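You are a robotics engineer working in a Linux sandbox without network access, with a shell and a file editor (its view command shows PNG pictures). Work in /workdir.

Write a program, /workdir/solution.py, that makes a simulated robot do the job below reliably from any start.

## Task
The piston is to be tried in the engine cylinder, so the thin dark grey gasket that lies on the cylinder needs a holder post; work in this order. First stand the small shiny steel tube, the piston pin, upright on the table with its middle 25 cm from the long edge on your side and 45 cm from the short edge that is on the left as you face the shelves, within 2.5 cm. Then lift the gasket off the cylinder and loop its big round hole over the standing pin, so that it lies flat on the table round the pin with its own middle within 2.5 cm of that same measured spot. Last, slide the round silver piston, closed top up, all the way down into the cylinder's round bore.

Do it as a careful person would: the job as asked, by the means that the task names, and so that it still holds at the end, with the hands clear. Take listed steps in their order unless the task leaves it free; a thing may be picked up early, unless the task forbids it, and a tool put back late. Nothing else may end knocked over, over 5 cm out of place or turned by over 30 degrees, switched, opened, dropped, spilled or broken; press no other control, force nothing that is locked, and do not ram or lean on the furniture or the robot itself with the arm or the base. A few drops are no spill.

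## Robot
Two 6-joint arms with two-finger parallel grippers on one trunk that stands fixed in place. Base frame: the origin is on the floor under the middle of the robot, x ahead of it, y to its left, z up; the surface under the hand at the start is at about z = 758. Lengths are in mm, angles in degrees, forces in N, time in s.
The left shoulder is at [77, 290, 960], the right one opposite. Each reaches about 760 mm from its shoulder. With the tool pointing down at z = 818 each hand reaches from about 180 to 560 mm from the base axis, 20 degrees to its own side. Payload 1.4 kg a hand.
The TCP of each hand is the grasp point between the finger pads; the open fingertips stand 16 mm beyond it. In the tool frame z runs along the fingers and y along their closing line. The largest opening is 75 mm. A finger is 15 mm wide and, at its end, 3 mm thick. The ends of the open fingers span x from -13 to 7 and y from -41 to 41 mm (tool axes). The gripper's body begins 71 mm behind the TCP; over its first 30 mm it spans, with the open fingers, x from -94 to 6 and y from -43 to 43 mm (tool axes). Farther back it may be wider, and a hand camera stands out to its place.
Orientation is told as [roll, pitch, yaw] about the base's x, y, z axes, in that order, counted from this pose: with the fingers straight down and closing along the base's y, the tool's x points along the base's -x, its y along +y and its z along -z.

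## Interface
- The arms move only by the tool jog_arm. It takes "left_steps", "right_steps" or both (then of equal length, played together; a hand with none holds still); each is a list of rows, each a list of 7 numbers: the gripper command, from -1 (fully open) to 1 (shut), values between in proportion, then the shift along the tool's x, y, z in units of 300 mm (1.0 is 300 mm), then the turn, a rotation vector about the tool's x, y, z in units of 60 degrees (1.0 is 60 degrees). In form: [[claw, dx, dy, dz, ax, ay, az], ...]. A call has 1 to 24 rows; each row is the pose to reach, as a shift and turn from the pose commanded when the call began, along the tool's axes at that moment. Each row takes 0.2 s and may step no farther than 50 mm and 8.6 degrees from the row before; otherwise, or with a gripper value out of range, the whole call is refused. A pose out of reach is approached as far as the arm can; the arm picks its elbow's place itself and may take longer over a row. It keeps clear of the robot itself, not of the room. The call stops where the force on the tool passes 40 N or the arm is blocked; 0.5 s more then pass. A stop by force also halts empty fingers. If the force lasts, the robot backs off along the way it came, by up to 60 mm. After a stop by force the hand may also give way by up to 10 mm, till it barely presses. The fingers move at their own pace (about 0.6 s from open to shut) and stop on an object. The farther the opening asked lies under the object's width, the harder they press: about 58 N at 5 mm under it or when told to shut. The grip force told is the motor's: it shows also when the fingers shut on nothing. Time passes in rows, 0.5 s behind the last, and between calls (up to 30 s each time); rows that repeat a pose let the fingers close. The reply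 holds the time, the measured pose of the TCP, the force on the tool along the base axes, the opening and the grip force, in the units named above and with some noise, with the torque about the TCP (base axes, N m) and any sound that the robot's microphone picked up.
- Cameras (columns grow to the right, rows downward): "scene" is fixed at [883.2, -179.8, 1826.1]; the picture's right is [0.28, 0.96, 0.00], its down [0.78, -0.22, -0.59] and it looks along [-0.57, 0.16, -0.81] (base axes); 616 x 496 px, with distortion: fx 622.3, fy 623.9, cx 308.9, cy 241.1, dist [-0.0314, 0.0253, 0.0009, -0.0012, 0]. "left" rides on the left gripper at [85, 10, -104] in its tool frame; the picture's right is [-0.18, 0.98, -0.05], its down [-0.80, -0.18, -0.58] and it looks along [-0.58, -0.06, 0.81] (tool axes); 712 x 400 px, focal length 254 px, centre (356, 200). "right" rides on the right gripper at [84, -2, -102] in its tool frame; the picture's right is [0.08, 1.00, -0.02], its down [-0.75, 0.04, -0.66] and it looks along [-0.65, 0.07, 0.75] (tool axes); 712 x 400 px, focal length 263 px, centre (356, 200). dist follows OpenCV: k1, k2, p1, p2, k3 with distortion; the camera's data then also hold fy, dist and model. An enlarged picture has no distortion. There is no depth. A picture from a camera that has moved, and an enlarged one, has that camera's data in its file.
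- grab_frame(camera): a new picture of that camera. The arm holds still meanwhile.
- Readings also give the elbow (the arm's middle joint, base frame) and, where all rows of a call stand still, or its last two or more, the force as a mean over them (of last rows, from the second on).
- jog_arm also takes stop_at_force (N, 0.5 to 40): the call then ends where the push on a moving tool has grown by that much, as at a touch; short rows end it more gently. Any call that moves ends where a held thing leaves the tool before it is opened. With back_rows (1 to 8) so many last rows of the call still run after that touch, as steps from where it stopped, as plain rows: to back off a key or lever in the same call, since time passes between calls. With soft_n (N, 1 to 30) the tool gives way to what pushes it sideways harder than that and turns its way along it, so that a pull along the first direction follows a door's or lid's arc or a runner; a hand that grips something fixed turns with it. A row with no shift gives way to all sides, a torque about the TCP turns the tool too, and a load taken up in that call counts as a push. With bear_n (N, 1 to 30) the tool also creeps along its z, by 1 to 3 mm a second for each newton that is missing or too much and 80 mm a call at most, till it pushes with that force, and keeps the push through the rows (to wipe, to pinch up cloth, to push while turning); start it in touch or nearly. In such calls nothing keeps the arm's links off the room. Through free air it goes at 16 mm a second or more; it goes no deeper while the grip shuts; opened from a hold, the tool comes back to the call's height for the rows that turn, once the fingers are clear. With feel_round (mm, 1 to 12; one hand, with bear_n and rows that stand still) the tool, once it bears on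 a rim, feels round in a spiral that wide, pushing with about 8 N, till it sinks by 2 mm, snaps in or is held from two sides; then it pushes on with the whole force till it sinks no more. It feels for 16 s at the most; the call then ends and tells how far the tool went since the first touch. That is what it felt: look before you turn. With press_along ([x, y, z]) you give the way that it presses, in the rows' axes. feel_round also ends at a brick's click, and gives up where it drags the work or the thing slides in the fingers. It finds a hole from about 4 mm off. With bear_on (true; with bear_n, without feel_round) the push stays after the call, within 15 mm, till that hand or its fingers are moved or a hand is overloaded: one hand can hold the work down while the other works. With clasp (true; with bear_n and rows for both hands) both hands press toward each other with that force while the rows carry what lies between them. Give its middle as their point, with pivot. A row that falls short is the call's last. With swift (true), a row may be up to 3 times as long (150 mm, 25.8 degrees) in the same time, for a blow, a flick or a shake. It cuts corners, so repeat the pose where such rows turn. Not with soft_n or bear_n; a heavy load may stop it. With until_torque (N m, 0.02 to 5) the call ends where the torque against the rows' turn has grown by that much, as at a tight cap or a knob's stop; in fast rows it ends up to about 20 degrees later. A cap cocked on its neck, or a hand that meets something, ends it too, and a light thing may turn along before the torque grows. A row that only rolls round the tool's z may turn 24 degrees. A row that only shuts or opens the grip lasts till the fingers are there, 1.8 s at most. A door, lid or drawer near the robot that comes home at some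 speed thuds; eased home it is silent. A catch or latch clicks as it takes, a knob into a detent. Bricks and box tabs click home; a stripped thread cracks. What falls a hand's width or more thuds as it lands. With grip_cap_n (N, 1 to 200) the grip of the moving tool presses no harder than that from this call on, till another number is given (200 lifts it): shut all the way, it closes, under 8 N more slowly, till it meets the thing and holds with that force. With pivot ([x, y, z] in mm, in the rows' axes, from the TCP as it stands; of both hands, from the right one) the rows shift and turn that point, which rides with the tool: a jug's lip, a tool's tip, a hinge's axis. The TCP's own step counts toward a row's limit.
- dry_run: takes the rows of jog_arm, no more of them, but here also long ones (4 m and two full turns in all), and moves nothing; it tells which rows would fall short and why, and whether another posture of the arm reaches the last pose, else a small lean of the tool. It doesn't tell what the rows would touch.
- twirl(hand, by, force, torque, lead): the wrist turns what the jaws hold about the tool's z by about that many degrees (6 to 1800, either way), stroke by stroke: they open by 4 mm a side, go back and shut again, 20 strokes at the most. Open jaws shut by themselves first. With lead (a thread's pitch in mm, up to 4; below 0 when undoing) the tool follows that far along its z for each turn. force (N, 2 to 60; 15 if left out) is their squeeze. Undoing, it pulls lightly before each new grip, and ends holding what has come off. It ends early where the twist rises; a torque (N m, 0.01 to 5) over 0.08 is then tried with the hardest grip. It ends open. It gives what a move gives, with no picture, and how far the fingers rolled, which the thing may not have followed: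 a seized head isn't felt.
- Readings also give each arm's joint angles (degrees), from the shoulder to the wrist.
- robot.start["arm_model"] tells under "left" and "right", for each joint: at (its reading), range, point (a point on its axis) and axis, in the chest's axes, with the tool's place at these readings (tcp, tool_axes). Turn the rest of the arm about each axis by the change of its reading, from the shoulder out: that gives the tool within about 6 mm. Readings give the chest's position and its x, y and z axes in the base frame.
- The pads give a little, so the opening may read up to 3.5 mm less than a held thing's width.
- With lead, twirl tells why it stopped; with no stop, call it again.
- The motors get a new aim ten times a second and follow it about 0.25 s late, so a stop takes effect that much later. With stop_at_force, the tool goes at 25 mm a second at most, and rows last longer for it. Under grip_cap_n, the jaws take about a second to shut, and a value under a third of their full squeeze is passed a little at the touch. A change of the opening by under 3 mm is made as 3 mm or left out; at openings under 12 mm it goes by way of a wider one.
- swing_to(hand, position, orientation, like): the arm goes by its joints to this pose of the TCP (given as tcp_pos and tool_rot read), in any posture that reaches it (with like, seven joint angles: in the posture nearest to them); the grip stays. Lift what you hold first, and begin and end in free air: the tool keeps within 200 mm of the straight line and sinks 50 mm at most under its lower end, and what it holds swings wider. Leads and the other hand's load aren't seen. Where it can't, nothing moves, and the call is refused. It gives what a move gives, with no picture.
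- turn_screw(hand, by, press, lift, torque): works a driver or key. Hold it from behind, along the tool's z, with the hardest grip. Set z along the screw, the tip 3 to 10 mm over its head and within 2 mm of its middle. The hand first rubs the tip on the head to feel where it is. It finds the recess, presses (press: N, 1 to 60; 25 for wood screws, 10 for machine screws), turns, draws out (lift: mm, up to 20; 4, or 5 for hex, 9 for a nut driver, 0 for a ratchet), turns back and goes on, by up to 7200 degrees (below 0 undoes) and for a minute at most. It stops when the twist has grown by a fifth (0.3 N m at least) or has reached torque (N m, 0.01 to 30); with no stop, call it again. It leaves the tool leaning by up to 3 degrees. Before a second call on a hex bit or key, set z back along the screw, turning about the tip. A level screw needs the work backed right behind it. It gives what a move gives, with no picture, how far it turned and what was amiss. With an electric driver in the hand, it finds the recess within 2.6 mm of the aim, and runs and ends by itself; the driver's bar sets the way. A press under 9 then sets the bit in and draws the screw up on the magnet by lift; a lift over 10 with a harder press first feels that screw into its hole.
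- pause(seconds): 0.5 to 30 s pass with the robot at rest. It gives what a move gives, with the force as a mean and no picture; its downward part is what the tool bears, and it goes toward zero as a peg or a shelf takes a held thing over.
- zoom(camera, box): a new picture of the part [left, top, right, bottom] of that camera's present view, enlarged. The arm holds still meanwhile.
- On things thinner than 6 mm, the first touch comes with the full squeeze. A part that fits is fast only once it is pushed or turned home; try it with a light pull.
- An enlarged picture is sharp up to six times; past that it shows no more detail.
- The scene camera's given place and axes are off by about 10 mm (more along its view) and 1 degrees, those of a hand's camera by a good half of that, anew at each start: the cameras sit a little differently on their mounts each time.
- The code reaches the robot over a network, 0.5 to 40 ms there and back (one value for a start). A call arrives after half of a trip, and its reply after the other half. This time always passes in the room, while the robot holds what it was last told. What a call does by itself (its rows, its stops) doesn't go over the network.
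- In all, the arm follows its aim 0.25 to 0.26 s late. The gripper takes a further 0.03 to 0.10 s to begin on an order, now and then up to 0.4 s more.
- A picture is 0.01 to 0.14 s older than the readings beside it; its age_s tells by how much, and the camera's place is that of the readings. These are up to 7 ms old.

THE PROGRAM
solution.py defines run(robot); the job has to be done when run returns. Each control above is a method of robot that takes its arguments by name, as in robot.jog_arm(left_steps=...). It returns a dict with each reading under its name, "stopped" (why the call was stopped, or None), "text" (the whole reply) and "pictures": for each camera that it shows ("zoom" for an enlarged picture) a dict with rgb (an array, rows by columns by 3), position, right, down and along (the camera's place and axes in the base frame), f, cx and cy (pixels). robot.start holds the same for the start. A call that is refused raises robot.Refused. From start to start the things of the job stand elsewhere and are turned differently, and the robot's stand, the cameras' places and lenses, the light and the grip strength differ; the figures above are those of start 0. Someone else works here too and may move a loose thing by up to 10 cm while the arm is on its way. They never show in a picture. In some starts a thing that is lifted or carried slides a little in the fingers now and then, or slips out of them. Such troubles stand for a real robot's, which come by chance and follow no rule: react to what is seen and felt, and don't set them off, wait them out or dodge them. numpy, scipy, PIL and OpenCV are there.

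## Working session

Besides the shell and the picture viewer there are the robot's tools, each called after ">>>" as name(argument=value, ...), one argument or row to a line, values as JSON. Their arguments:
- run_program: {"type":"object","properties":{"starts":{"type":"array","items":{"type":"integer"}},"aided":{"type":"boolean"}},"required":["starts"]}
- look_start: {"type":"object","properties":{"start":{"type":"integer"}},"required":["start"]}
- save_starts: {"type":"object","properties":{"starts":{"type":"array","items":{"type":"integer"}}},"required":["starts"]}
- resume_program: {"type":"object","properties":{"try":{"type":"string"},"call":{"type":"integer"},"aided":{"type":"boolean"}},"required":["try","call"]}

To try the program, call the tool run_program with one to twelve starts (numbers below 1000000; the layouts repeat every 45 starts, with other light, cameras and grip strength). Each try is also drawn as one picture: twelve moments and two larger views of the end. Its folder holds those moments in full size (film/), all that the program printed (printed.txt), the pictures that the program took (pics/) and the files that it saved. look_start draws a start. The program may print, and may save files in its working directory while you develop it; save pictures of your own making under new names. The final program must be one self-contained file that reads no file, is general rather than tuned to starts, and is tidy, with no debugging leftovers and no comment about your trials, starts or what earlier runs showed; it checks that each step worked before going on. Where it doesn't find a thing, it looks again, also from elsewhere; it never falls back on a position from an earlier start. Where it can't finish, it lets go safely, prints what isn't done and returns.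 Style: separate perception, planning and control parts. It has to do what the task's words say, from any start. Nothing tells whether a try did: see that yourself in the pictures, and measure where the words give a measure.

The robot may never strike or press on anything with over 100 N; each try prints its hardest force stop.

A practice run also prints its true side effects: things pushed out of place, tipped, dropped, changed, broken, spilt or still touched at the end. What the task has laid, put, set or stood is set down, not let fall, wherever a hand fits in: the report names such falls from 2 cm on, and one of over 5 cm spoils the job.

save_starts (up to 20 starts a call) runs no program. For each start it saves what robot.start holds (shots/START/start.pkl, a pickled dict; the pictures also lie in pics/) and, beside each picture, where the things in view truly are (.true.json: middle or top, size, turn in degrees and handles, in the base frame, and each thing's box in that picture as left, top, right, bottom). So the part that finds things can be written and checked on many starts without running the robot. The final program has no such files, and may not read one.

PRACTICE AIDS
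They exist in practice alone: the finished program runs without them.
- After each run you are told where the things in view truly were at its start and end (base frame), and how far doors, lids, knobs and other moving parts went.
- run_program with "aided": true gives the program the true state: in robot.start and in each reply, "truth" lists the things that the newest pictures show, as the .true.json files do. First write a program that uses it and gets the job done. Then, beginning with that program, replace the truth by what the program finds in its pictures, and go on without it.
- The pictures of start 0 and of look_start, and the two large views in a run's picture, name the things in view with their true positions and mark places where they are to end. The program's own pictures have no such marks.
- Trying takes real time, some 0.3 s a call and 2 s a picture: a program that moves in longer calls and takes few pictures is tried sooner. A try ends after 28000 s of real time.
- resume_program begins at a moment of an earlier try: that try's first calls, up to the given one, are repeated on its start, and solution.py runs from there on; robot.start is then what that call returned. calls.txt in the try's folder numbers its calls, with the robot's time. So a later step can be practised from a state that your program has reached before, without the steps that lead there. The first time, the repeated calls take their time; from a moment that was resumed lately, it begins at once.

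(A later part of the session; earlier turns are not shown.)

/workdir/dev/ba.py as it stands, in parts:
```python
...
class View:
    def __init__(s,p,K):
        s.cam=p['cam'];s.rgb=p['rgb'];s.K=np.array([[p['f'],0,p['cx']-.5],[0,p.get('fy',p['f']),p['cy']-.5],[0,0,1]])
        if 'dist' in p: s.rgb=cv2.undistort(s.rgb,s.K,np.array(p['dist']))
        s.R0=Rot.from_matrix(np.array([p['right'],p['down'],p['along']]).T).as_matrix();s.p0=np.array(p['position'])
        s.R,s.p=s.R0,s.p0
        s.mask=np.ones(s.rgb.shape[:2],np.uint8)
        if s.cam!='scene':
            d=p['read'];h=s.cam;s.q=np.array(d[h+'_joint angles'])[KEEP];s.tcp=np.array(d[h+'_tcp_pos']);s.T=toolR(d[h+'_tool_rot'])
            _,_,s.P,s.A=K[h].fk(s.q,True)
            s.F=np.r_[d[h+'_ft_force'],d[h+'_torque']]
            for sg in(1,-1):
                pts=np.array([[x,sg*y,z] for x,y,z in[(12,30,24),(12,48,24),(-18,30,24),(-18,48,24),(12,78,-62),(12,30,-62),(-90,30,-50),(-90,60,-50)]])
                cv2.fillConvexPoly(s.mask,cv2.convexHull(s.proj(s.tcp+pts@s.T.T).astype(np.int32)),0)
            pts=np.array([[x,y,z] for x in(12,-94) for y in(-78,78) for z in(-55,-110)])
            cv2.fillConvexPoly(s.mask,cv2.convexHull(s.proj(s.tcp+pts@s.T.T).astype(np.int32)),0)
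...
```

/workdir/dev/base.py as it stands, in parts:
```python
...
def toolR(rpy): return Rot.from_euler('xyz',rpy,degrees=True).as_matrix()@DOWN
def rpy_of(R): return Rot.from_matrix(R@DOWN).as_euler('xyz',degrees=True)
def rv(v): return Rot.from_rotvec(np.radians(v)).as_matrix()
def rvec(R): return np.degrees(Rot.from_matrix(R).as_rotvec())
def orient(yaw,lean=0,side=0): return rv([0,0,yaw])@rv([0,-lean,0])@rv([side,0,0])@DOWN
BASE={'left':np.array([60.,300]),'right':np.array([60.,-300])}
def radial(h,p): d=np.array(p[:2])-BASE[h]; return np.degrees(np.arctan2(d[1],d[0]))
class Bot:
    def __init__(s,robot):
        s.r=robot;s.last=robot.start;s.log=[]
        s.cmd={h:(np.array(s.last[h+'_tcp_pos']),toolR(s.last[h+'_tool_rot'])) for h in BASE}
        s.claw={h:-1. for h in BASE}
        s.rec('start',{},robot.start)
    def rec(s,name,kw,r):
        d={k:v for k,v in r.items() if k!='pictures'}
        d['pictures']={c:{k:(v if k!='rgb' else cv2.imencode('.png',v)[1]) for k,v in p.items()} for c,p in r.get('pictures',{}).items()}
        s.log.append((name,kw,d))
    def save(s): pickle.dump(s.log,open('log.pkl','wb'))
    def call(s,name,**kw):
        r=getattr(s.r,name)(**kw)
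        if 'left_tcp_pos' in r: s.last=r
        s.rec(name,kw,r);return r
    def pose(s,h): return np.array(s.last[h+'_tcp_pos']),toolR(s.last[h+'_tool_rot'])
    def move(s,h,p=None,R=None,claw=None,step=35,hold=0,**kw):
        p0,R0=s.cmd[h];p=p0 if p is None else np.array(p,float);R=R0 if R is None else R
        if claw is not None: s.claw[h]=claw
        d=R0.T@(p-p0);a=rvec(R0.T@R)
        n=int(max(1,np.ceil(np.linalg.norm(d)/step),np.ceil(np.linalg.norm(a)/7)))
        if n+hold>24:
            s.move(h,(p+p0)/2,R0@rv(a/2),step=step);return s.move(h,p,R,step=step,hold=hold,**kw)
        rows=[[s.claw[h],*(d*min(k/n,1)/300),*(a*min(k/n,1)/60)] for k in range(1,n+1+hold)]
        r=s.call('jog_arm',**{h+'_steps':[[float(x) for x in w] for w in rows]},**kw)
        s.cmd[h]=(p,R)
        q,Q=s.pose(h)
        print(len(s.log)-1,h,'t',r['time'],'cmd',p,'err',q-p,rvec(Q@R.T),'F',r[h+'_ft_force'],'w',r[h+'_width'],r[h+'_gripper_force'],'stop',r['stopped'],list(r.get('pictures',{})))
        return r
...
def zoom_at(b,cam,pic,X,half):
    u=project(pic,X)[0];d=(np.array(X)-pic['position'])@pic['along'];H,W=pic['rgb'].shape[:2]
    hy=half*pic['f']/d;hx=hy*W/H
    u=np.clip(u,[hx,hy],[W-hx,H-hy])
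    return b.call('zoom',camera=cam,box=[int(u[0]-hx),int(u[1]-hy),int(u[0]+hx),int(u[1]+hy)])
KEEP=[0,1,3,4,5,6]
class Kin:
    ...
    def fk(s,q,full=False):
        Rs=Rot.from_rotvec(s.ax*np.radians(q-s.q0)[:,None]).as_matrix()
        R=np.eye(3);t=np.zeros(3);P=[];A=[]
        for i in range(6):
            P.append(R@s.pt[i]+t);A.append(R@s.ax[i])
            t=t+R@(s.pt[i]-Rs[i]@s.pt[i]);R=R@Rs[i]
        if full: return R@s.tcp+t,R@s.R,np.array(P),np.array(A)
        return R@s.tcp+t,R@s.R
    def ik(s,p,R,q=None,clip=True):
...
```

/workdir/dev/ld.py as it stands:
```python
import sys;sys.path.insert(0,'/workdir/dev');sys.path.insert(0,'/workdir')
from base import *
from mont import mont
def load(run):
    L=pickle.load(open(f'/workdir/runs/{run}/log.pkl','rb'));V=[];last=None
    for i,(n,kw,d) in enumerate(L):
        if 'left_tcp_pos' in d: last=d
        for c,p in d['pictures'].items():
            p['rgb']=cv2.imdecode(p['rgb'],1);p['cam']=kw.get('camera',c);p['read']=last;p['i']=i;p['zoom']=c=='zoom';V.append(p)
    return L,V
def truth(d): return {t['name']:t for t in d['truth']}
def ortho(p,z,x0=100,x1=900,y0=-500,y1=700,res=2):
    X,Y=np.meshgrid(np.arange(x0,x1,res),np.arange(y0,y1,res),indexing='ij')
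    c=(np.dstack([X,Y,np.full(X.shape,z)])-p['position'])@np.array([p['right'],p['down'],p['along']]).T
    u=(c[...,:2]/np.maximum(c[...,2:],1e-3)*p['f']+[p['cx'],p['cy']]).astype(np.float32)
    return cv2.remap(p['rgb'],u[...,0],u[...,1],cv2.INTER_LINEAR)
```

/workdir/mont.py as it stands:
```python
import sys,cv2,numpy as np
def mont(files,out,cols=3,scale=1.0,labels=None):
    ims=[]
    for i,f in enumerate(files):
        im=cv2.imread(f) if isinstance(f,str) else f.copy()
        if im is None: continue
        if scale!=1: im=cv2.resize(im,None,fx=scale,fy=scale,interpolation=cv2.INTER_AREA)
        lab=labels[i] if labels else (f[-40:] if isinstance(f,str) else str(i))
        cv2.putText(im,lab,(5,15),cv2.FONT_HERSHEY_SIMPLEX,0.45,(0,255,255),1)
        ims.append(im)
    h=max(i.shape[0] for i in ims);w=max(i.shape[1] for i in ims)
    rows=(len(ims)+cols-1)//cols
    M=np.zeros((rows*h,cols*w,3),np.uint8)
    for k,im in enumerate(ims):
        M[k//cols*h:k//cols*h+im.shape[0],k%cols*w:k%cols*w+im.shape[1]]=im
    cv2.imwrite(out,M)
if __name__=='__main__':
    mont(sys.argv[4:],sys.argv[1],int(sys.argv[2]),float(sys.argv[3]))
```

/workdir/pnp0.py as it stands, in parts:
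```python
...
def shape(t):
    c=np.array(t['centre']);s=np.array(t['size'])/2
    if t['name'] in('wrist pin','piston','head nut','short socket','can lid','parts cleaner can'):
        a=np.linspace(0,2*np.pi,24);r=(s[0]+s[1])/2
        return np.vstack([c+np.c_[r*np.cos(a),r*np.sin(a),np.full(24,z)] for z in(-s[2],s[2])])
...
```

```bash
cd /workdir && cat > dev/t.py <<'E'
from ld import *
np.set_printoptions(precision=2)
def scat(x,y,lab,W=280,H=170):
    im=np.full((H,W,3),255,np.uint8);x=np.array(x);y=np.array(y)
    for k,(a,b) in enumerate(zip(x,y)):
        cv2.circle(im,(int(W/2+np.arcsinh(a*2)*W/7),int(H/2-b*H/1.6)),2,(255,0,0),-1)
    cv2.line(im,(W//2,0),(W//2,H),(180,180,180));cv2.line(im,(0,H//2),(W,H//2),(180,180,180))
    cv2.rectangle(im,(0,0),(W-1,H-1),0);cv2.putText(im,lab,(3,H-4),0,0.4,0);return im
ims=[]
for run in('004_start0','004_start18'):
    L=pickle.load(open(f'runs/{run}/log.pkl','rb'))
    for h in BASE:
        K=Kin(L[0][2],h);p,R=np.array(L[0][2][h+'_tcp_pos']),toolR(L[0][2][h+'_tool_rot']);E=[];D=[]
        for n,kw,d in L:
            if h+'_steps' not in kw: continue
            rows=np.array([[0]*7]+kw[h+'_steps']);q=np.array(d[h+'_joint angles'])[KEEP]
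            f=lambda w:(p+R@w[1:4]*300,R@rv(w[4:]*60))
            k=-3 if np.allclose(rows[-1],rows[-2]) else -2
            q=K.ik(np.array(d[h+'_tcp_pos']),toolR(d[h+'_tool_rot']),q,False)
            q1=K.ik(*f(rows[-1]),q,False);q0=K.ik(*f(rows[k]),q,False);p,R=f(rows[-1])
            if q1 is None or q0 is None: continue
            E.append(q-q1);D.append(q1-q0)
        E=np.array(E);D=np.array(D)
        print(run,h,'lag',np.median(-E*np.sign(D),0),'mean',np.median(E+np.median(-E*np.sign(D),0)*np.sign(D),0))
        for j in range(6): ims.append(scat(D[:,j],E[:,j],f'{h} j{j+1}'))
mont(ims,'v/a.png',6,labels=['']*len(ims))
E
python3 dev/t.py
```

```text
004_start0 left lag [0.16 0.59 0.43 0.23 0.35 0.3 ] mean [-0.03  0.    0.12 -0.03 -0.02  0.  ]
004_start0 right lag [0.18 0.52 0.51 0.2  0.4  0.28] mean [0.02 0.01 0.04 0.   0.   0.  ]
004_start18 left lag [0.12 0.62 0.48 0.27 0.28 0.39] mean [-0.02 -0.06  0.2  -0.09 -0.02  0.01]
004_start18 right lag [0.21 0.59 0.36 0.3  0.35 0.3 ] mean [-0.02 -0.04  0.12 -0.04  0.    0.  ]
```

View /workdir/v/a.png

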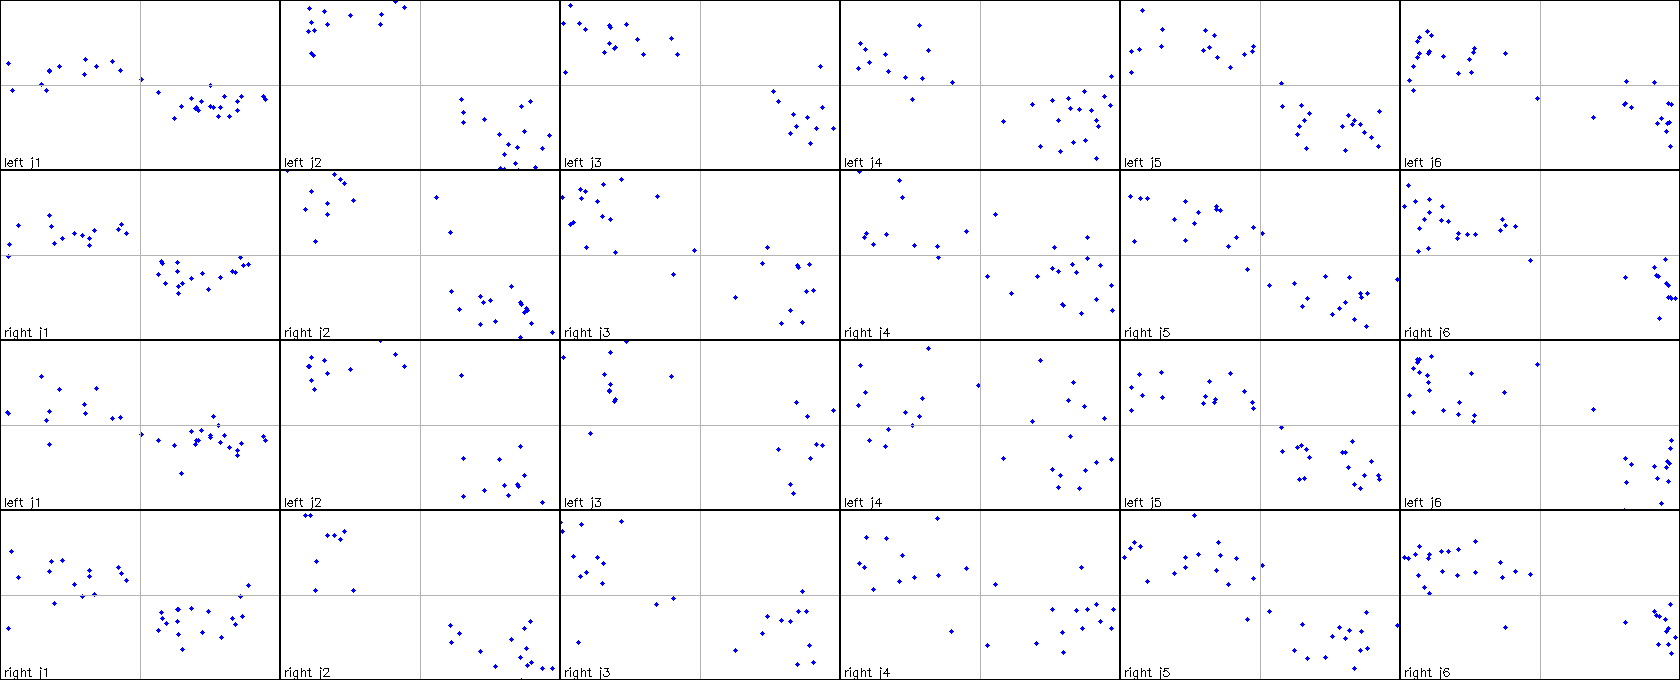

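```bash
cd /workdir && python3 - <<'E'
s=open('dev/base.py').read()
s=s.replace("class Bot:","def say(*a):\n    with open('dbg.txt','a') as f: print(*a,file=f)\nclass Bot:").replace("        print(len(s.log)-1,h,'t'","        say(len(s.log)-1,h[0],'t'").replace(",'stop',r['stopped'],list(r.get('pictures',{})))",",r['stopped'] or '')")
open('dev/base.py','w').write(s)
E
cat > dev/e3.py <<'E'
def run(robot):
    b=Bot(robot);rng=np.random.default_rng(1);np.set_printoptions(precision=2)
    h='left';K=Kin(robot.start,h)
    def qnow(): return K.ik(*b.pose(h),np.array(b.last[h+'_joint angles'])[KEEP],False)
    def send(poses,**kw):
        p0,R0=b.cmd[h]
        r=b.call('jog_arm',left_steps=[[-1.,*map(float,R0.T@(p-p0)/300),*map(float,rvec(R0.T@R)/60)] for p,R in poses],**kw);b.cmd[h]=poses[-1]
        if r['stopped']: say('STOP',r['stopped'])
    def rep(tag,p,R):
        q=qnow();say(tag,b.last['time'],np.round(b.pose(h)[0]-p,1),'qerr',q-K.ik(p,R,q,False),'lag',K.ik(*b.cmd[h],q,False)-q)
    try:
        P=np.array([500.,200,900]);R=orient(-10,25)
        b.move(h,P,R);rep('arrive',P,R)
        for i in range(3): send([(P,R)]);rep('hold',P,R)
        b.call('pause',seconds=3);rep('pause',P,R)
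        b.call('pause',seconds=10);rep('pause',P,R)
        send([(P,R)]*10);rep('hold10',P,R)
        for i in range(8): P=P+[0,0,-1.5];send([(P,R)]);rep('down',P,R)
        for i in range(6): P=P+[0,1,0];send([(P,R)]);rep('side',P,R)
        D=np.array([.17,.58,.45,.25,.35,.3])
        for t in range(3):
            P=np.array([500.,200,900])+rng.uniform(-40,40,3);b.move(h,P,R);rep('arrive',P,R)
            qd=K.ik(P,R,qnow(),False)
            for i in range(4):
                e=qd-qnow();send([K.fk(qd+0.8*D*np.clip(e/0.08,-1,1))]);rep('  comp',P,R)
            send([(P,R)]);rep('  relax',P,R)
        for t in range(4):
            P=np.array([500.,200,900])+rng.uniform(-40,40,3);b.move(h,P,R);rep('arrive',P,R)
            qd=K.ik(P,R,qnow(),False);sg=np.sign(qd-qnow())
            send([K.fk(qd+sg*D*a) for a in (1.6,-1.4,1.2,-1.0,.8,-.6,.4,0) for _ in range(2)]);rep('  dither',P,R)
    finally: b.save()
E
cat dev/base.py dev/e3.py > solution.py
```

```text
(no output)
```

>>> run_program(
  starts=[8],
  aided=true,
)

```text
start 8: the program ran to its end; ended at 62 s after 47 calls; force stops 0; side effects: none; picture: runs/005_start8/film.png
truly, at the start (base frame, mm): wrist pin middle [670.0, 195.0, 785.0], turned 144.0 degrees; folding table top top [676.0, -278.0, 763.0], turned -90.0 degrees; steel head gasket middle [639.0, -108.0, 832.0], turned -90.0 degrees; piston middle [435.0, -16.0, 782.0], turned 121.0 degrees; engine cylinder middle [639.0, -96.0, 797.0], turned -90.0 degrees
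truly, at the end (base frame, mm): wrist pin middle [670.0, 195.0, 785.0], turned 144.0 degrees; folding table top top [676.0, -278.0, 763.0], turned -90.0 degrees; steel head gasket middle [639.0, -108.0, 832.0], turned -90.0 degrees; piston middle [435.0, -16.0, 782.0], turned 121.0 degrees; engine cylinder middle [639.0, -96.0, 797.0], turned -90.0 degrees; cylinder stud middle [623.0, 513.0, 767.0], turned -87.0 degrees; cylinder stud middle [629.0, 534.0, 767.0], turned -89.0 degrees; cylinder stud middle [623.0, 552.0, 767.0], turned -91.0 degrees; cylinder stud middle [630.0, 573.0, 767.0], turned -93.0 degrees
```

```bash
cd /workdir && grep -v cmd $(ls -d runs/* | tail -1)/dbg.txt
```

```text
arrive 2.0 [-3.3  0.2  1.6] qerr [ 0.05 -0.54  0.36  0.48  0.03  0.32] lag [-0.05  0.54 -0.36 -0.48 -0.03 -0.32]
hold 2.7 [-2.6  0.4  1.6] qerr [ 0.05 -0.57  0.45  0.22  0.14  0.32] lag [-0.05  0.57 -0.45 -0.22 -0.14 -0.32]
hold 3.4 [-2.6  0.4  1.6] qerr [ 0.05 -0.57  0.45  0.22  0.14  0.32] lag [-0.05  0.57 -0.45 -0.22 -0.14 -0.32]
hold 4.1 [-2.6  0.4  1.6] qerr [ 0.05 -0.57  0.45  0.22  0.14  0.32] lag [-0.05  0.57 -0.45 -0.22 -0.14 -0.32]
pause 7.6 [-2.6  0.4  1.6] qerr [ 0.05 -0.57  0.45  0.22  0.14  0.32] lag [-0.05  0.57 -0.45 -0.22 -0.14 -0.32]
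pause 18.1 [-2.6  0.4  1.6] qerr [ 0.05 -0.57  0.45  0.22  0.14  0.32] lag [-0.05  0.57 -0.45 -0.22 -0.14 -0.32]
hold10 20.6 [-2.6  0.4  1.6] qerr [ 0.05 -0.57  0.45  0.22  0.14  0.32] lag [-0.05  0.57 -0.45 -0.22 -0.14 -0.32]
down 21.3 [-0.9  0.1  3.3] qerr [ 0.   -0.53  0.08  0.25  0.04  0.27] lag [-0.    0.53 -0.08 -0.25 -0.04 -0.27]
down 22.0 [ 0.3 -0.2  5.3] qerr [ 0.01 -0.62 -0.18  0.3   0.06  0.27] lag [-0.01  0.62  0.18 -0.3  -0.06 -0.27]
down 22.8 [ 1.3 -0.6  6.2] qerr [ 0.04 -0.61 -0.36  0.27  0.08  0.29] lag [-0.04  0.61  0.36 -0.27 -0.08 -0.29]
down 23.5 [ 1.2 -0.6  6.7] qerr [ 0.04 -0.74 -0.24  0.19  0.09  0.29] lag [-0.04  0.74  0.24 -0.19 -0.09 -0.29]
down 24.2 [ 1.5 -0.6  7.2] qerr [ 0.03 -0.71 -0.41  0.32  0.08  0.28] lag [-0.03  0.71  0.41 -0.32 -0.08 -0.28]
down 24.9 [ 1.9 -0.8  7.4] qerr [ 0.05 -0.72 -0.42  0.24  0.1   0.3 ] lag [-0.05  0.72  0.42 -0.24 -0.1  -0.3 ]
down 25.6 [ 1.6 -0.9  6.7] qerr [ 0.07 -0.66 -0.37  0.23  0.1   0.32] lag [-0.07  0.66  0.37 -0.23 -0.1  -0.32]
down 26.3 [ 1.8 -0.7  6.5] qerr [ 0.04 -0.62 -0.38  0.2   0.09  0.29] lag [-0.04  0.62  0.38 -0.2  -0.09 -0.29]
side 27.0 [ 1.9 -0.9  6.8] qerr [ 0.05 -0.61 -0.47  0.28  0.05  0.21] lag [-0.05  0.61  0.47 -0.28 -0.05 -0.21]
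side 27.7 [ 1.5 -0.7  5.7] qerr [ 0.04 -0.56 -0.31  0.17  0.03  0.2 ] lag [-0.04  0.56  0.31 -0.17 -0.03 -0.2 ]
side 28.4 [ 1.7 -1.   5.7] qerr [ 0.11 -0.5  -0.4   0.21  0.16  0.27] lag [-0.11  0.5   0.4  -0.21 -0.16 -0.27]
side 29.2 [ 2.1 -1.   5.9] qerr [ 0.1  -0.43 -0.56  0.29  0.16  0.26] lag [-0.1   0.43  0.56 -0.29 -0.16 -0.26]
side 29.9 [ 1.9 -1.1  5.8] qerr [ 0.12 -0.46 -0.49  0.25  0.16  0.27] lag [-0.12  0.46  0.49 -0.25 -0.16 -0.27]
side 30.6 [ 1.7 -1.3  5.1] qerr [ 0.15 -0.37 -0.48  0.26  0.17  0.31] lag [-0.15  0.37  0.48 -0.26 -0.17 -0.31]
arrive 31.3 [ 0.9 -0.5  4.6] qerr [ 0.1  -0.61 -0.01  0.02  0.21  0.28] lag [-0.1   0.61  0.01 -0.02 -0.21 -0.28]
  comp 32.0 [-0.7  0.4 -0.5] qerr [-0.02 -0.05  0.18 -0.03  0.08  0.16] lag [-0.12  0.51 -0.11 -0.01 -0.36 -0.4 ]
  comp 32.7 [-0.3 -0.6  0.4] qerr [ 0.14 -0.   -0.11  0.21  0.16  0.12] lag [-0.1   0.28 -0.25 -0.13 -0.44 -0.36]
  comp 33.4 [ 0.5 -0.2  0.8] qerr [ 0.05 -0.11  0.04 -0.13  0.07 -0.04] lag [-0.19  0.14  0.32 -0.07 -0.35 -0.2 ]
  comp 34.1 [0.5 0.2 0.4] qerr [ 0.01 -0.1   0.11 -0.22  0.1   0.01] lag [-0.1   0.56 -0.29  0.42 -0.36  0.11]
  relax 34.9 [ 0.4 -0.2  0.9] qerr [ 0.1  -0.14  0.06 -0.13  0.19 -0.  ] lag [-0.1   0.14 -0.06  0.13 -0.19  0.  ]
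arrive 35.8 [-1.   0.1  2.5] qerr [-0.05 -0.92  1.07 -0.77 -0.27 -0.24] lag [ 0.05  0.92 -1.07  0.77  0.27  0.24]
  comp 36.5 [ 0.3 -0.6  0.5] qerr [ 0.06  0.09 -0.26  0.17 -0.06 -0.13] lag [ 0.03  0.37 -0.09  0.02  0.34  0.37]
  comp 37.2 [0.4 0.5 0.9] qerr [-0.1   0.03 -0.26  0.22 -0.14 -0.09] lag [ 0.01 -0.49  0.62 -0.42  0.36  0.33]
  comp 37.9 [ 0.3 -0.1  0.5] qerr [-0.03  0.05 -0.21  0.15 -0.11 -0.03] lag [ 0.16 -0.21  0.57 -0.35  0.39  0.26]
  comp 38.6 [ 0.8 -0.6  0.4] qerr [ 0.05  0.02 -0.08 -0.14 -0.01 -0.05] lag [-0.01 -0.33  0.44 -0.06  0.29  0.12]
  relax 39.3 [ 1.   0.2 -0.3] qerr [-0.07  0.04  0.04 -0.29 -0.08  0.02] lag [ 0.07 -0.04 -0.04  0.29  0.08 -0.02]
arrive 40.1 [ 0.5 -1.9 -6.9] qerr [ 0.22  0.86  0.11 -0.56  0.11  0.3 ] lag [-0.22 -0.86 -0.11  0.56 -0.11 -0.3 ]
  comp 40.8 [ 0.1 -0.3 -3.8] qerr [-0.04  0.45  0.08 -0.24 -0.23 -0.03] lag [-0.1  -0.91 -0.44  0.44 -0.05 -0.21]
  comp 41.5 [-0.  -0.4 -3. ] qerr [ 0.04  0.32  0.13 -0.25 -0.03 -0.05] lag [ 0.03 -0.78 -0.47  0.45  0.31  0.14]
  comp 42.2 [-0.4  0.1 -3.4] qerr [ 0.01  0.5  -0.14  0.15  0.06  0.2 ] lag [-0.08 -0.96 -0.22  0.05  0.06 -0.06]
  comp 42.9 [-0.5 -0.4 -3.4] qerr [ 0.05  0.5  -0.14  0.14 -0.09 -0.13] lag [-0.06 -0.96  0.5  -0.34 -0.12 -0.11]
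  relax 43.6 [-0.1 -0.2 -3.3] qerr [ 0.01  0.48 -0.11  0.03 -0.1  -0.16] lag [-0.01 -0.48  0.11 -0.03  0.1   0.16]
arrive 44.5 [-0.   0.1 -3.2] qerr [ 0.11  0.75 -0.45  0.41  0.37  0.2 ] lag [-0.11 -0.75  0.45 -0.41 -0.37 -0.2 ]
  dither 48.2 [-0.1  0.  -0.3] qerr [-0.    0.07 -0.06  0.09 -0.    0.  ] lag [ 0.   -0.07  0.06 -0.09  0.   -0.  ]
arrive 49.0 [-4.1 -1.7  0.9] qerr [ 0.43 -0.52  0.43  0.49  0.42  0.48] lag [-0.43  0.52 -0.43 -0.49 -0.42 -0.48]
  dither 52.7 [-1.1 -1.  -3.8] qerr [ 0.12  0.47  0.09 -0.05 -0.05  0.11] lag [-0.12 -0.47 -0.09  0.05  0.05 -0.11]
arrive 53.6 [ 0.7 -0.3  1.9] qerr [-0.06 -0.37  0.27 -0.43 -0.3  -0.36] lag [ 0.06  0.37 -0.27  0.43  0.3   0.36]
  dither 57.3 [ 0.1  0.2 -1.8] qerr [-0.    0.38 -0.22  0.15  0.06  0.01] lag [ 0.   -0.38  0.22 -0.15 -0.06 -0.01]
arrive 58.2 [ 3.2 -2.5 -2.1] qerr [ 0.27  0.77 -0.55 -0.38  0.32  0.42] lag [-0.27 -0.77  0.55  0.38 -0.32 -0.42]
  dither 61.9 [-1.2  0.1 -2.7] qerr [ 0.02  0.2   0.24 -0.04  0.01  0.13] lag [-0.02 -0.2  -0.24  0.04 -0.01 -0.13]
```

```bash
cd /workdir && cat > dev/e4.py <<'E'
def run(robot):
    b=Bot(robot);h='left';K=Kin(robot.start,h);sc=robot.start['pictures']['scene']
    try:
        P=np.array([600.,120,950]);y=sc['position']-P;y/=np.linalg.norm(y)
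        best=None
        for sg in(1,-1):
          for a in range(0,360,10):
            z=np.cross(y,[0,0,1.]);z=rv(y*a)@z/np.linalg.norm(z);R=np.c_[np.cross(sg*y,z),sg*y,z]
            q=K.ik(P,R)
            if q is not None and z[2]<0.1 and(best is None or abs(q-K.q0).max()<best[0]): best=(abs(q-K.q0).max(),R)
        b.move('right',[300,-300,1000])
        b.call('swing_to',hand=h,position=list(map(float,P)),orientation=list(map(float,rpy_of(best[1]))));b.cmd[h]=(P,best[1])
        b.move(h,claw=1,hold=2)
        zoom_at(b,'scene',sc,P-best[1]@[25,0,20],52)
        zoom_at(b,'scene',sc,P-best[1]@[10,0,110],160)
        for hh,sg in(('left',1),('right',-1)):
            b.move(hh,[400,sg*250,900],orient(0,0))
            for c in (1,0,-1):
                b.move(hh,claw=c,hold=2);p=b.call('grab_frame',camera=hh)['pictures'][hh]
                zoom_at(b,hh,p,b.pose(hh)[0],22 if c==1 else 30)
    finally: b.save()
E
cat dev/base.py dev/e4.py > solution.py
```

```text
(no output)
```

>>> run_program(
  starts=[8],
  aided=true,
)

```text
start 8: the program ran to its end; ended at 18 s after 25 calls; force stops 0; side effects: none; picture: runs/006_start8/film.png
truly, at the start (base frame, mm): wrist pin middle [670.0, 195.0, 785.0], turned 144.0 degrees; folding table top top [676.0, -278.0, 763.0], turned -90.0 degrees; steel head gasket middle [639.0, -108.0, 832.0], turned -90.0 degrees; piston middle [435.0, -16.0, 782.0], turned 121.0 degrees; engine cylinder middle [639.0, -96.0, 797.0], turned -90.0 degrees
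truly, at the end (base frame, mm): wrist pin middle [670.0, 195.0, 785.0], turned 144.0 degrees; folding table top top [676.0, -278.0, 763.0], turned -90.0 degrees; steel head gasket middle [639.0, -108.0, 832.0], turned -90.0 degrees; piston middle [435.0, -16.0, 782.0], turned 121.0 degrees; cylinder bore top [639.0, -93.0, 763.0], turned -102.0 degrees; engine cylinder middle [639.0, -96.0, 797.0], turned -90.0 degrees; short socket middle [623.0, -422.0, 777.0], turned -43.0 degrees; steel rule middle [621.0, -461.0, 764.0], turned -178.0 degrees; can lid middle [715.0, -403.0, 945.0], turned -15.0 degrees; parts cleaner can middle [715.0, -403.0, 853.0], turned -15.0 degrees; cylinder stud middle [623.0, 513.0, 767.0], turned -87.0 degrees; small ratchet middle [664.0, -502.0, 773.0], turned -161.0 degrees; cylinder stud middle [629.0, 534.0, 767.0], turned -89.0 degrees; cylinder stud middle [623.0, 552.0, 767.0], turned -91.0 degrees; cylinder stud middle [630.0, 573.0, 767.0], turned -93.0 degrees; long socket middle [739.0, -514.0, 772.0], turned -161.0 degrees
```

```bash
cd /workdir && cat >> dev/ld.py <<'E'
import glob
def lastrun(k=-1): return sorted(glob.glob('/workdir/runs/*'))[k].split('/')[-1]
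def plane(p,O,U,W,u0,u1,w0,w1,res,grid=10):
    a,b=np.meshgrid(np.arange(u0,u1,res),np.arange(w0,w1,res))
    c=(O+a[...,None]*U+b[...,None]*W-p['position'])@np.array([p['right'],p['down'],p['along']]).T
    u=(c[...,:2]/np.maximum(c[...,2:],1e-3)*p['f']+[p['cx']-.5,p['cy']-.5]).astype(np.float32)
    im=cv2.remap(p['rgb'],u[...,0],u[...,1],cv2.INTER_CUBIC)[...,::-1].copy()
    im=(255*(im/255.)**.7).astype(np.uint8)
    if grid:
        o=im.copy()
        for g in range(int(np.ceil(u0/grid))*grid,u1,grid): x=int(round((g-u0)/res));cv2.line(o,(x,0),(x,9999),(0,255,0));cv2.putText(im,str(g),(x+1,im.shape[0]-4),0,.35,(0,255,255))
        for g in range(int(np.ceil(w0/grid))*grid,w1,grid): x=int(round((g-w0)/res));cv2.line(o,(0,x),(9999,x),(0,255,0));cv2.putText(im,str(g),(1,x-1),0,.35,(0,255,255))
        im=cv2.addWeighted(im,.75,o,.25,0)
    return im
E
cat > dev/t.py <<'E'
from ld import *
L,V=load(lastrun());ims=[]
for k,a in((3,(-70,30,-60,25,.12)),(4,(-140,130,-260,30,.4,20))):
    d=V[k]['read'];T=toolR(d['left_tool_rot']);ims.append(plane(V[k],np.array(d['left_tcp_pos']),T[:,0],T[:,2],*a))
mont(ims,'v/a.png',2)
E
python3 dev/t.py
```

```text
(no output)
```

View /workdir/v/a.png

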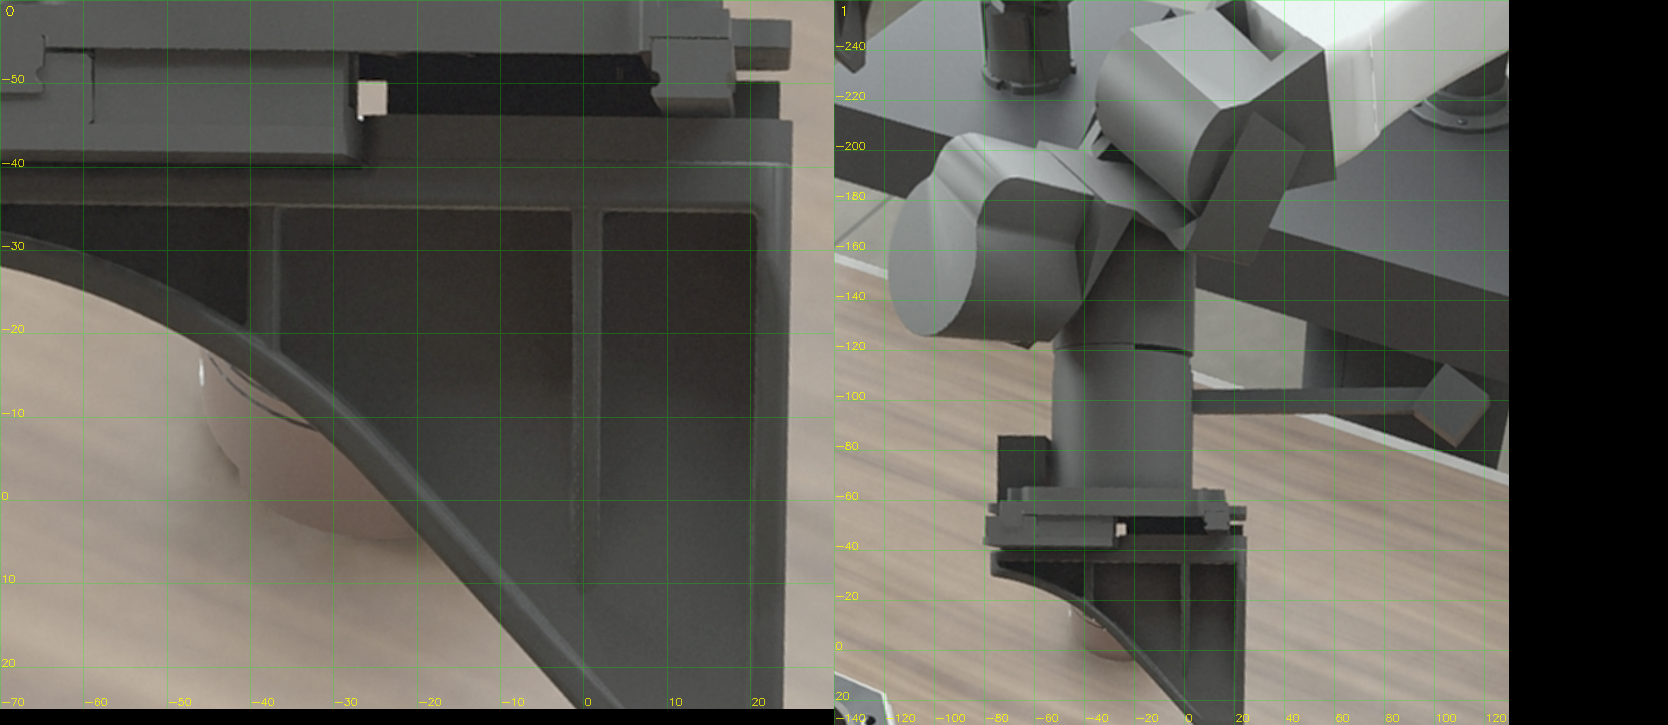

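```bash
cd /workdir && cat > dev/t.py <<'E'
from ld import *
L,V=load(lastrun());ims=[]
for k,a in((4,(-45,15,-35,25,.1,5)),):
    d=V[k]['read'];T=toolR(d['left_tool_rot']);ims.append(plane(V[k],np.array(d['left_tcp_pos'])+T@[17,0,23],T[:,0],T[:,2],*a))
for k,a in((5,(-45,45,-65,25,.15,5)),(6,(-15,15,-10,20,.05,5)),(10,(25,55,-10,20,.05,5)),(10,(-55,-25,-10,20,.05,5)),(9,(-90,90,-130,50,.3,10))):
    d=V[k]['read'];T=toolR(d['left_tool_rot']);ims.append(plane(V[k],np.array(d['left_tcp_pos'])+T@[7,0,0],T[:,1],T[:,2],*a))
mont(ims,'v/a.png',3)
E
python3 dev/t.py
```

```text
(no output)
```

View /workdir/v/a.png

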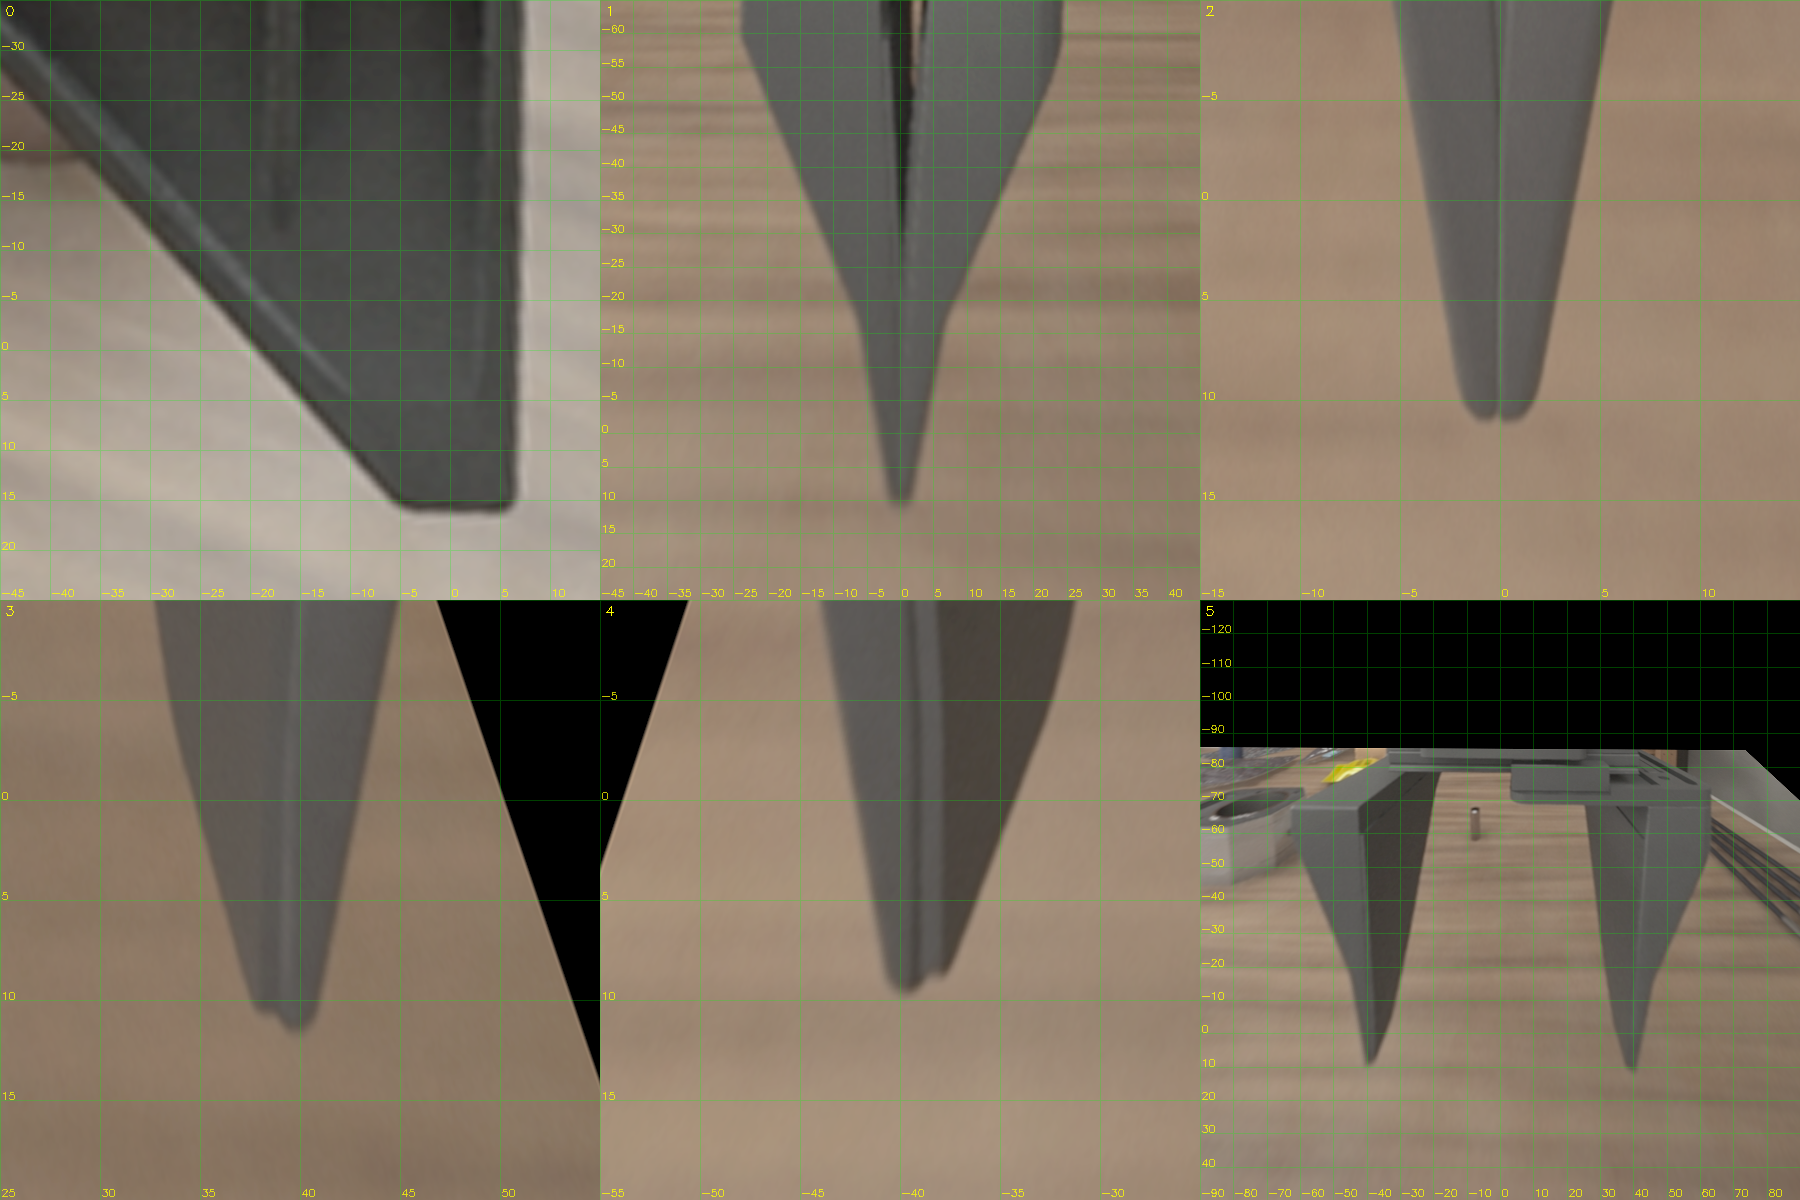

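```bash
cd /workdir && cat > dev/t.py <<'E'
from ld import *
np.set_printoptions(precision=2)
S=[pickle.load(open(f'shots/{s}/start.pkl','rb')) for s in range(30)]
print({(c,p.get('model'),p['rgb'].shape) for s in S for c,p in s['pictures'].items()},[round(s['pictures']['scene']['f']) for s in S])
def cmp(w,z):
    K=lambda p:np.array([[p['f'],0,p['cx']-.5],[0,p.get('fy',p['f']),p['cy']-.5],[0,0,1]])
    h,wd=z['rgb'].shape[:2]
    m=cv2.initUndistortRectifyMap(K(w),np.array(w.get('dist',np.zeros(5))),None,K(z),(wd,h),cv2.CV_32FC1)
    a=cv2.remap(w['rgb'],*m,cv2.INTER_CUBIC).mean(2).astype(np.float32);b=cv2.GaussianBlur(z['rgb'].mean(2).astype(np.float32),(0,0),2)
    _,M=cv2.findTransformECC(a,b,np.eye(2,3,dtype=np.float32),cv2.MOTION_AFFINE)
    print(w['cam'],'mag',round(z['f']/w['f'],2),'shift at centre',M@[wd/2,h/2,1]-[wd/2,h/2],'scale',(np.diag(M)-1)*1000)
L,V=load('006_start8')
for i in(5,7,9,11,15): cmp(V[i],V[i+1])
L,V=load('003_start0');L2,V2=load('004_start0');cmp(V2[3],V[3])
for run in('004_start0','004_start18'):
    L=pickle.load(open(f'runs/{run}/log.pkl','rb'))
    for h in BASE:
        K=Kin(L[0][2],h);p,R=np.array(L[0][2][h+'_tcp_pos']),toolR(L[0][2][h+'_tool_rot']);E=[];D=[]
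        for n,kw,d in L:
            if h+'_steps' not in kw: continue
            rows=np.array([[0]*7]+kw[h+'_steps']);q=np.array(d[h+'_joint angles'])[KEEP]
            f=lambda w:(p+R@w[1:4]*300,R@rv(w[4:]*60))
            q=K.ik(np.array(d[h+'_tcp_pos']),toolR(d[h+'_tool_rot']),q,False)
            q1=K.ik(*f(rows[-1]),q,False);p,R=f(rows[-1])
            if q1 is None: continue
            x,X,P,A=K.fk(q,True)
            E.append(q1-q);D.append(np.cross(A,x-P)@d[h+'_ft_force']/1000+A@d[h+'_torque'])
        E=np.array(E);D=np.array(D)
        k=np.array([np.polyfit(D[:,j],E[:,j],1) for j in range(6)])
        print(run,h,'deg/Nm',k[:,0],'res',(E-D*k[:,0]-k[:,1]).std(0),'tau sd',D.std(0))
E
python3 dev/t.py
```

```text
{('left', None, (400, 712, 3)), ('right', None, (400, 712, 3)), ('scene', 'radial', (496, 616, 3))} [622, 568, 641, 648, 641, 552, 635, 643, 525, 597, 661, 641, 641, 648, 556, 622, 550, 511, 556, 532, 620, 584, 551, 543, 554, 582, 504, 641, 641, 580]
left mag 5.19 shift at centre [ 0.23 -0.58] scale [ 5.84 -0.98]
left mag 3.81 shift at centre [ 0.13 -0.71] scale [-1.34 -2.47]
left mag 3.81 shift at centre [ 0.15 -0.55] scale [-1.46 -0.5 ]
right mag 4.65 shift at centre [0.05 0.02] scale [ 5.37 -1.14]
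right mag 3.39 shift at centre [ 0.06 -0.34] scale [-1.63  2.5 ]
scene mag 4.92 shift at centre [-0.48 -0.94] scale [0.33 4.31]
004_start0 left deg/Nm [-0.25  0.52 -0.23  0.13 -0.46 -1.1 ] res [0.14 0.53 0.34 0.28 0.39 0.28] tau sd [0.34 0.58 1.53 1.11 0.11 0.09]
004_start0 right deg/Nm [-0.38  0.85 -0.26  0.18  1.43 -1.3 ] res [0.16 0.38 0.41 0.36 0.39 0.28] tau sd [0.34 0.58 1.57 1.2  0.09 0.12]
004_start18 left deg/Nm [-0.29  1.06 -0.28  0.26 -0.43 -1.54] res [0.16 0.39 0.57 0.5  0.35 0.41] tau sd [0.35 0.58 1.58 1.15 0.12 0.1 ]
004_start18 right deg/Nm [-0.39  0.63 -0.28  0.21  0.75 -1.62] res [0.2  0.5  0.49 0.42 0.39 0.25] tau sd [0.34 0.73 1.63 1.19 0.11 0.12]
```

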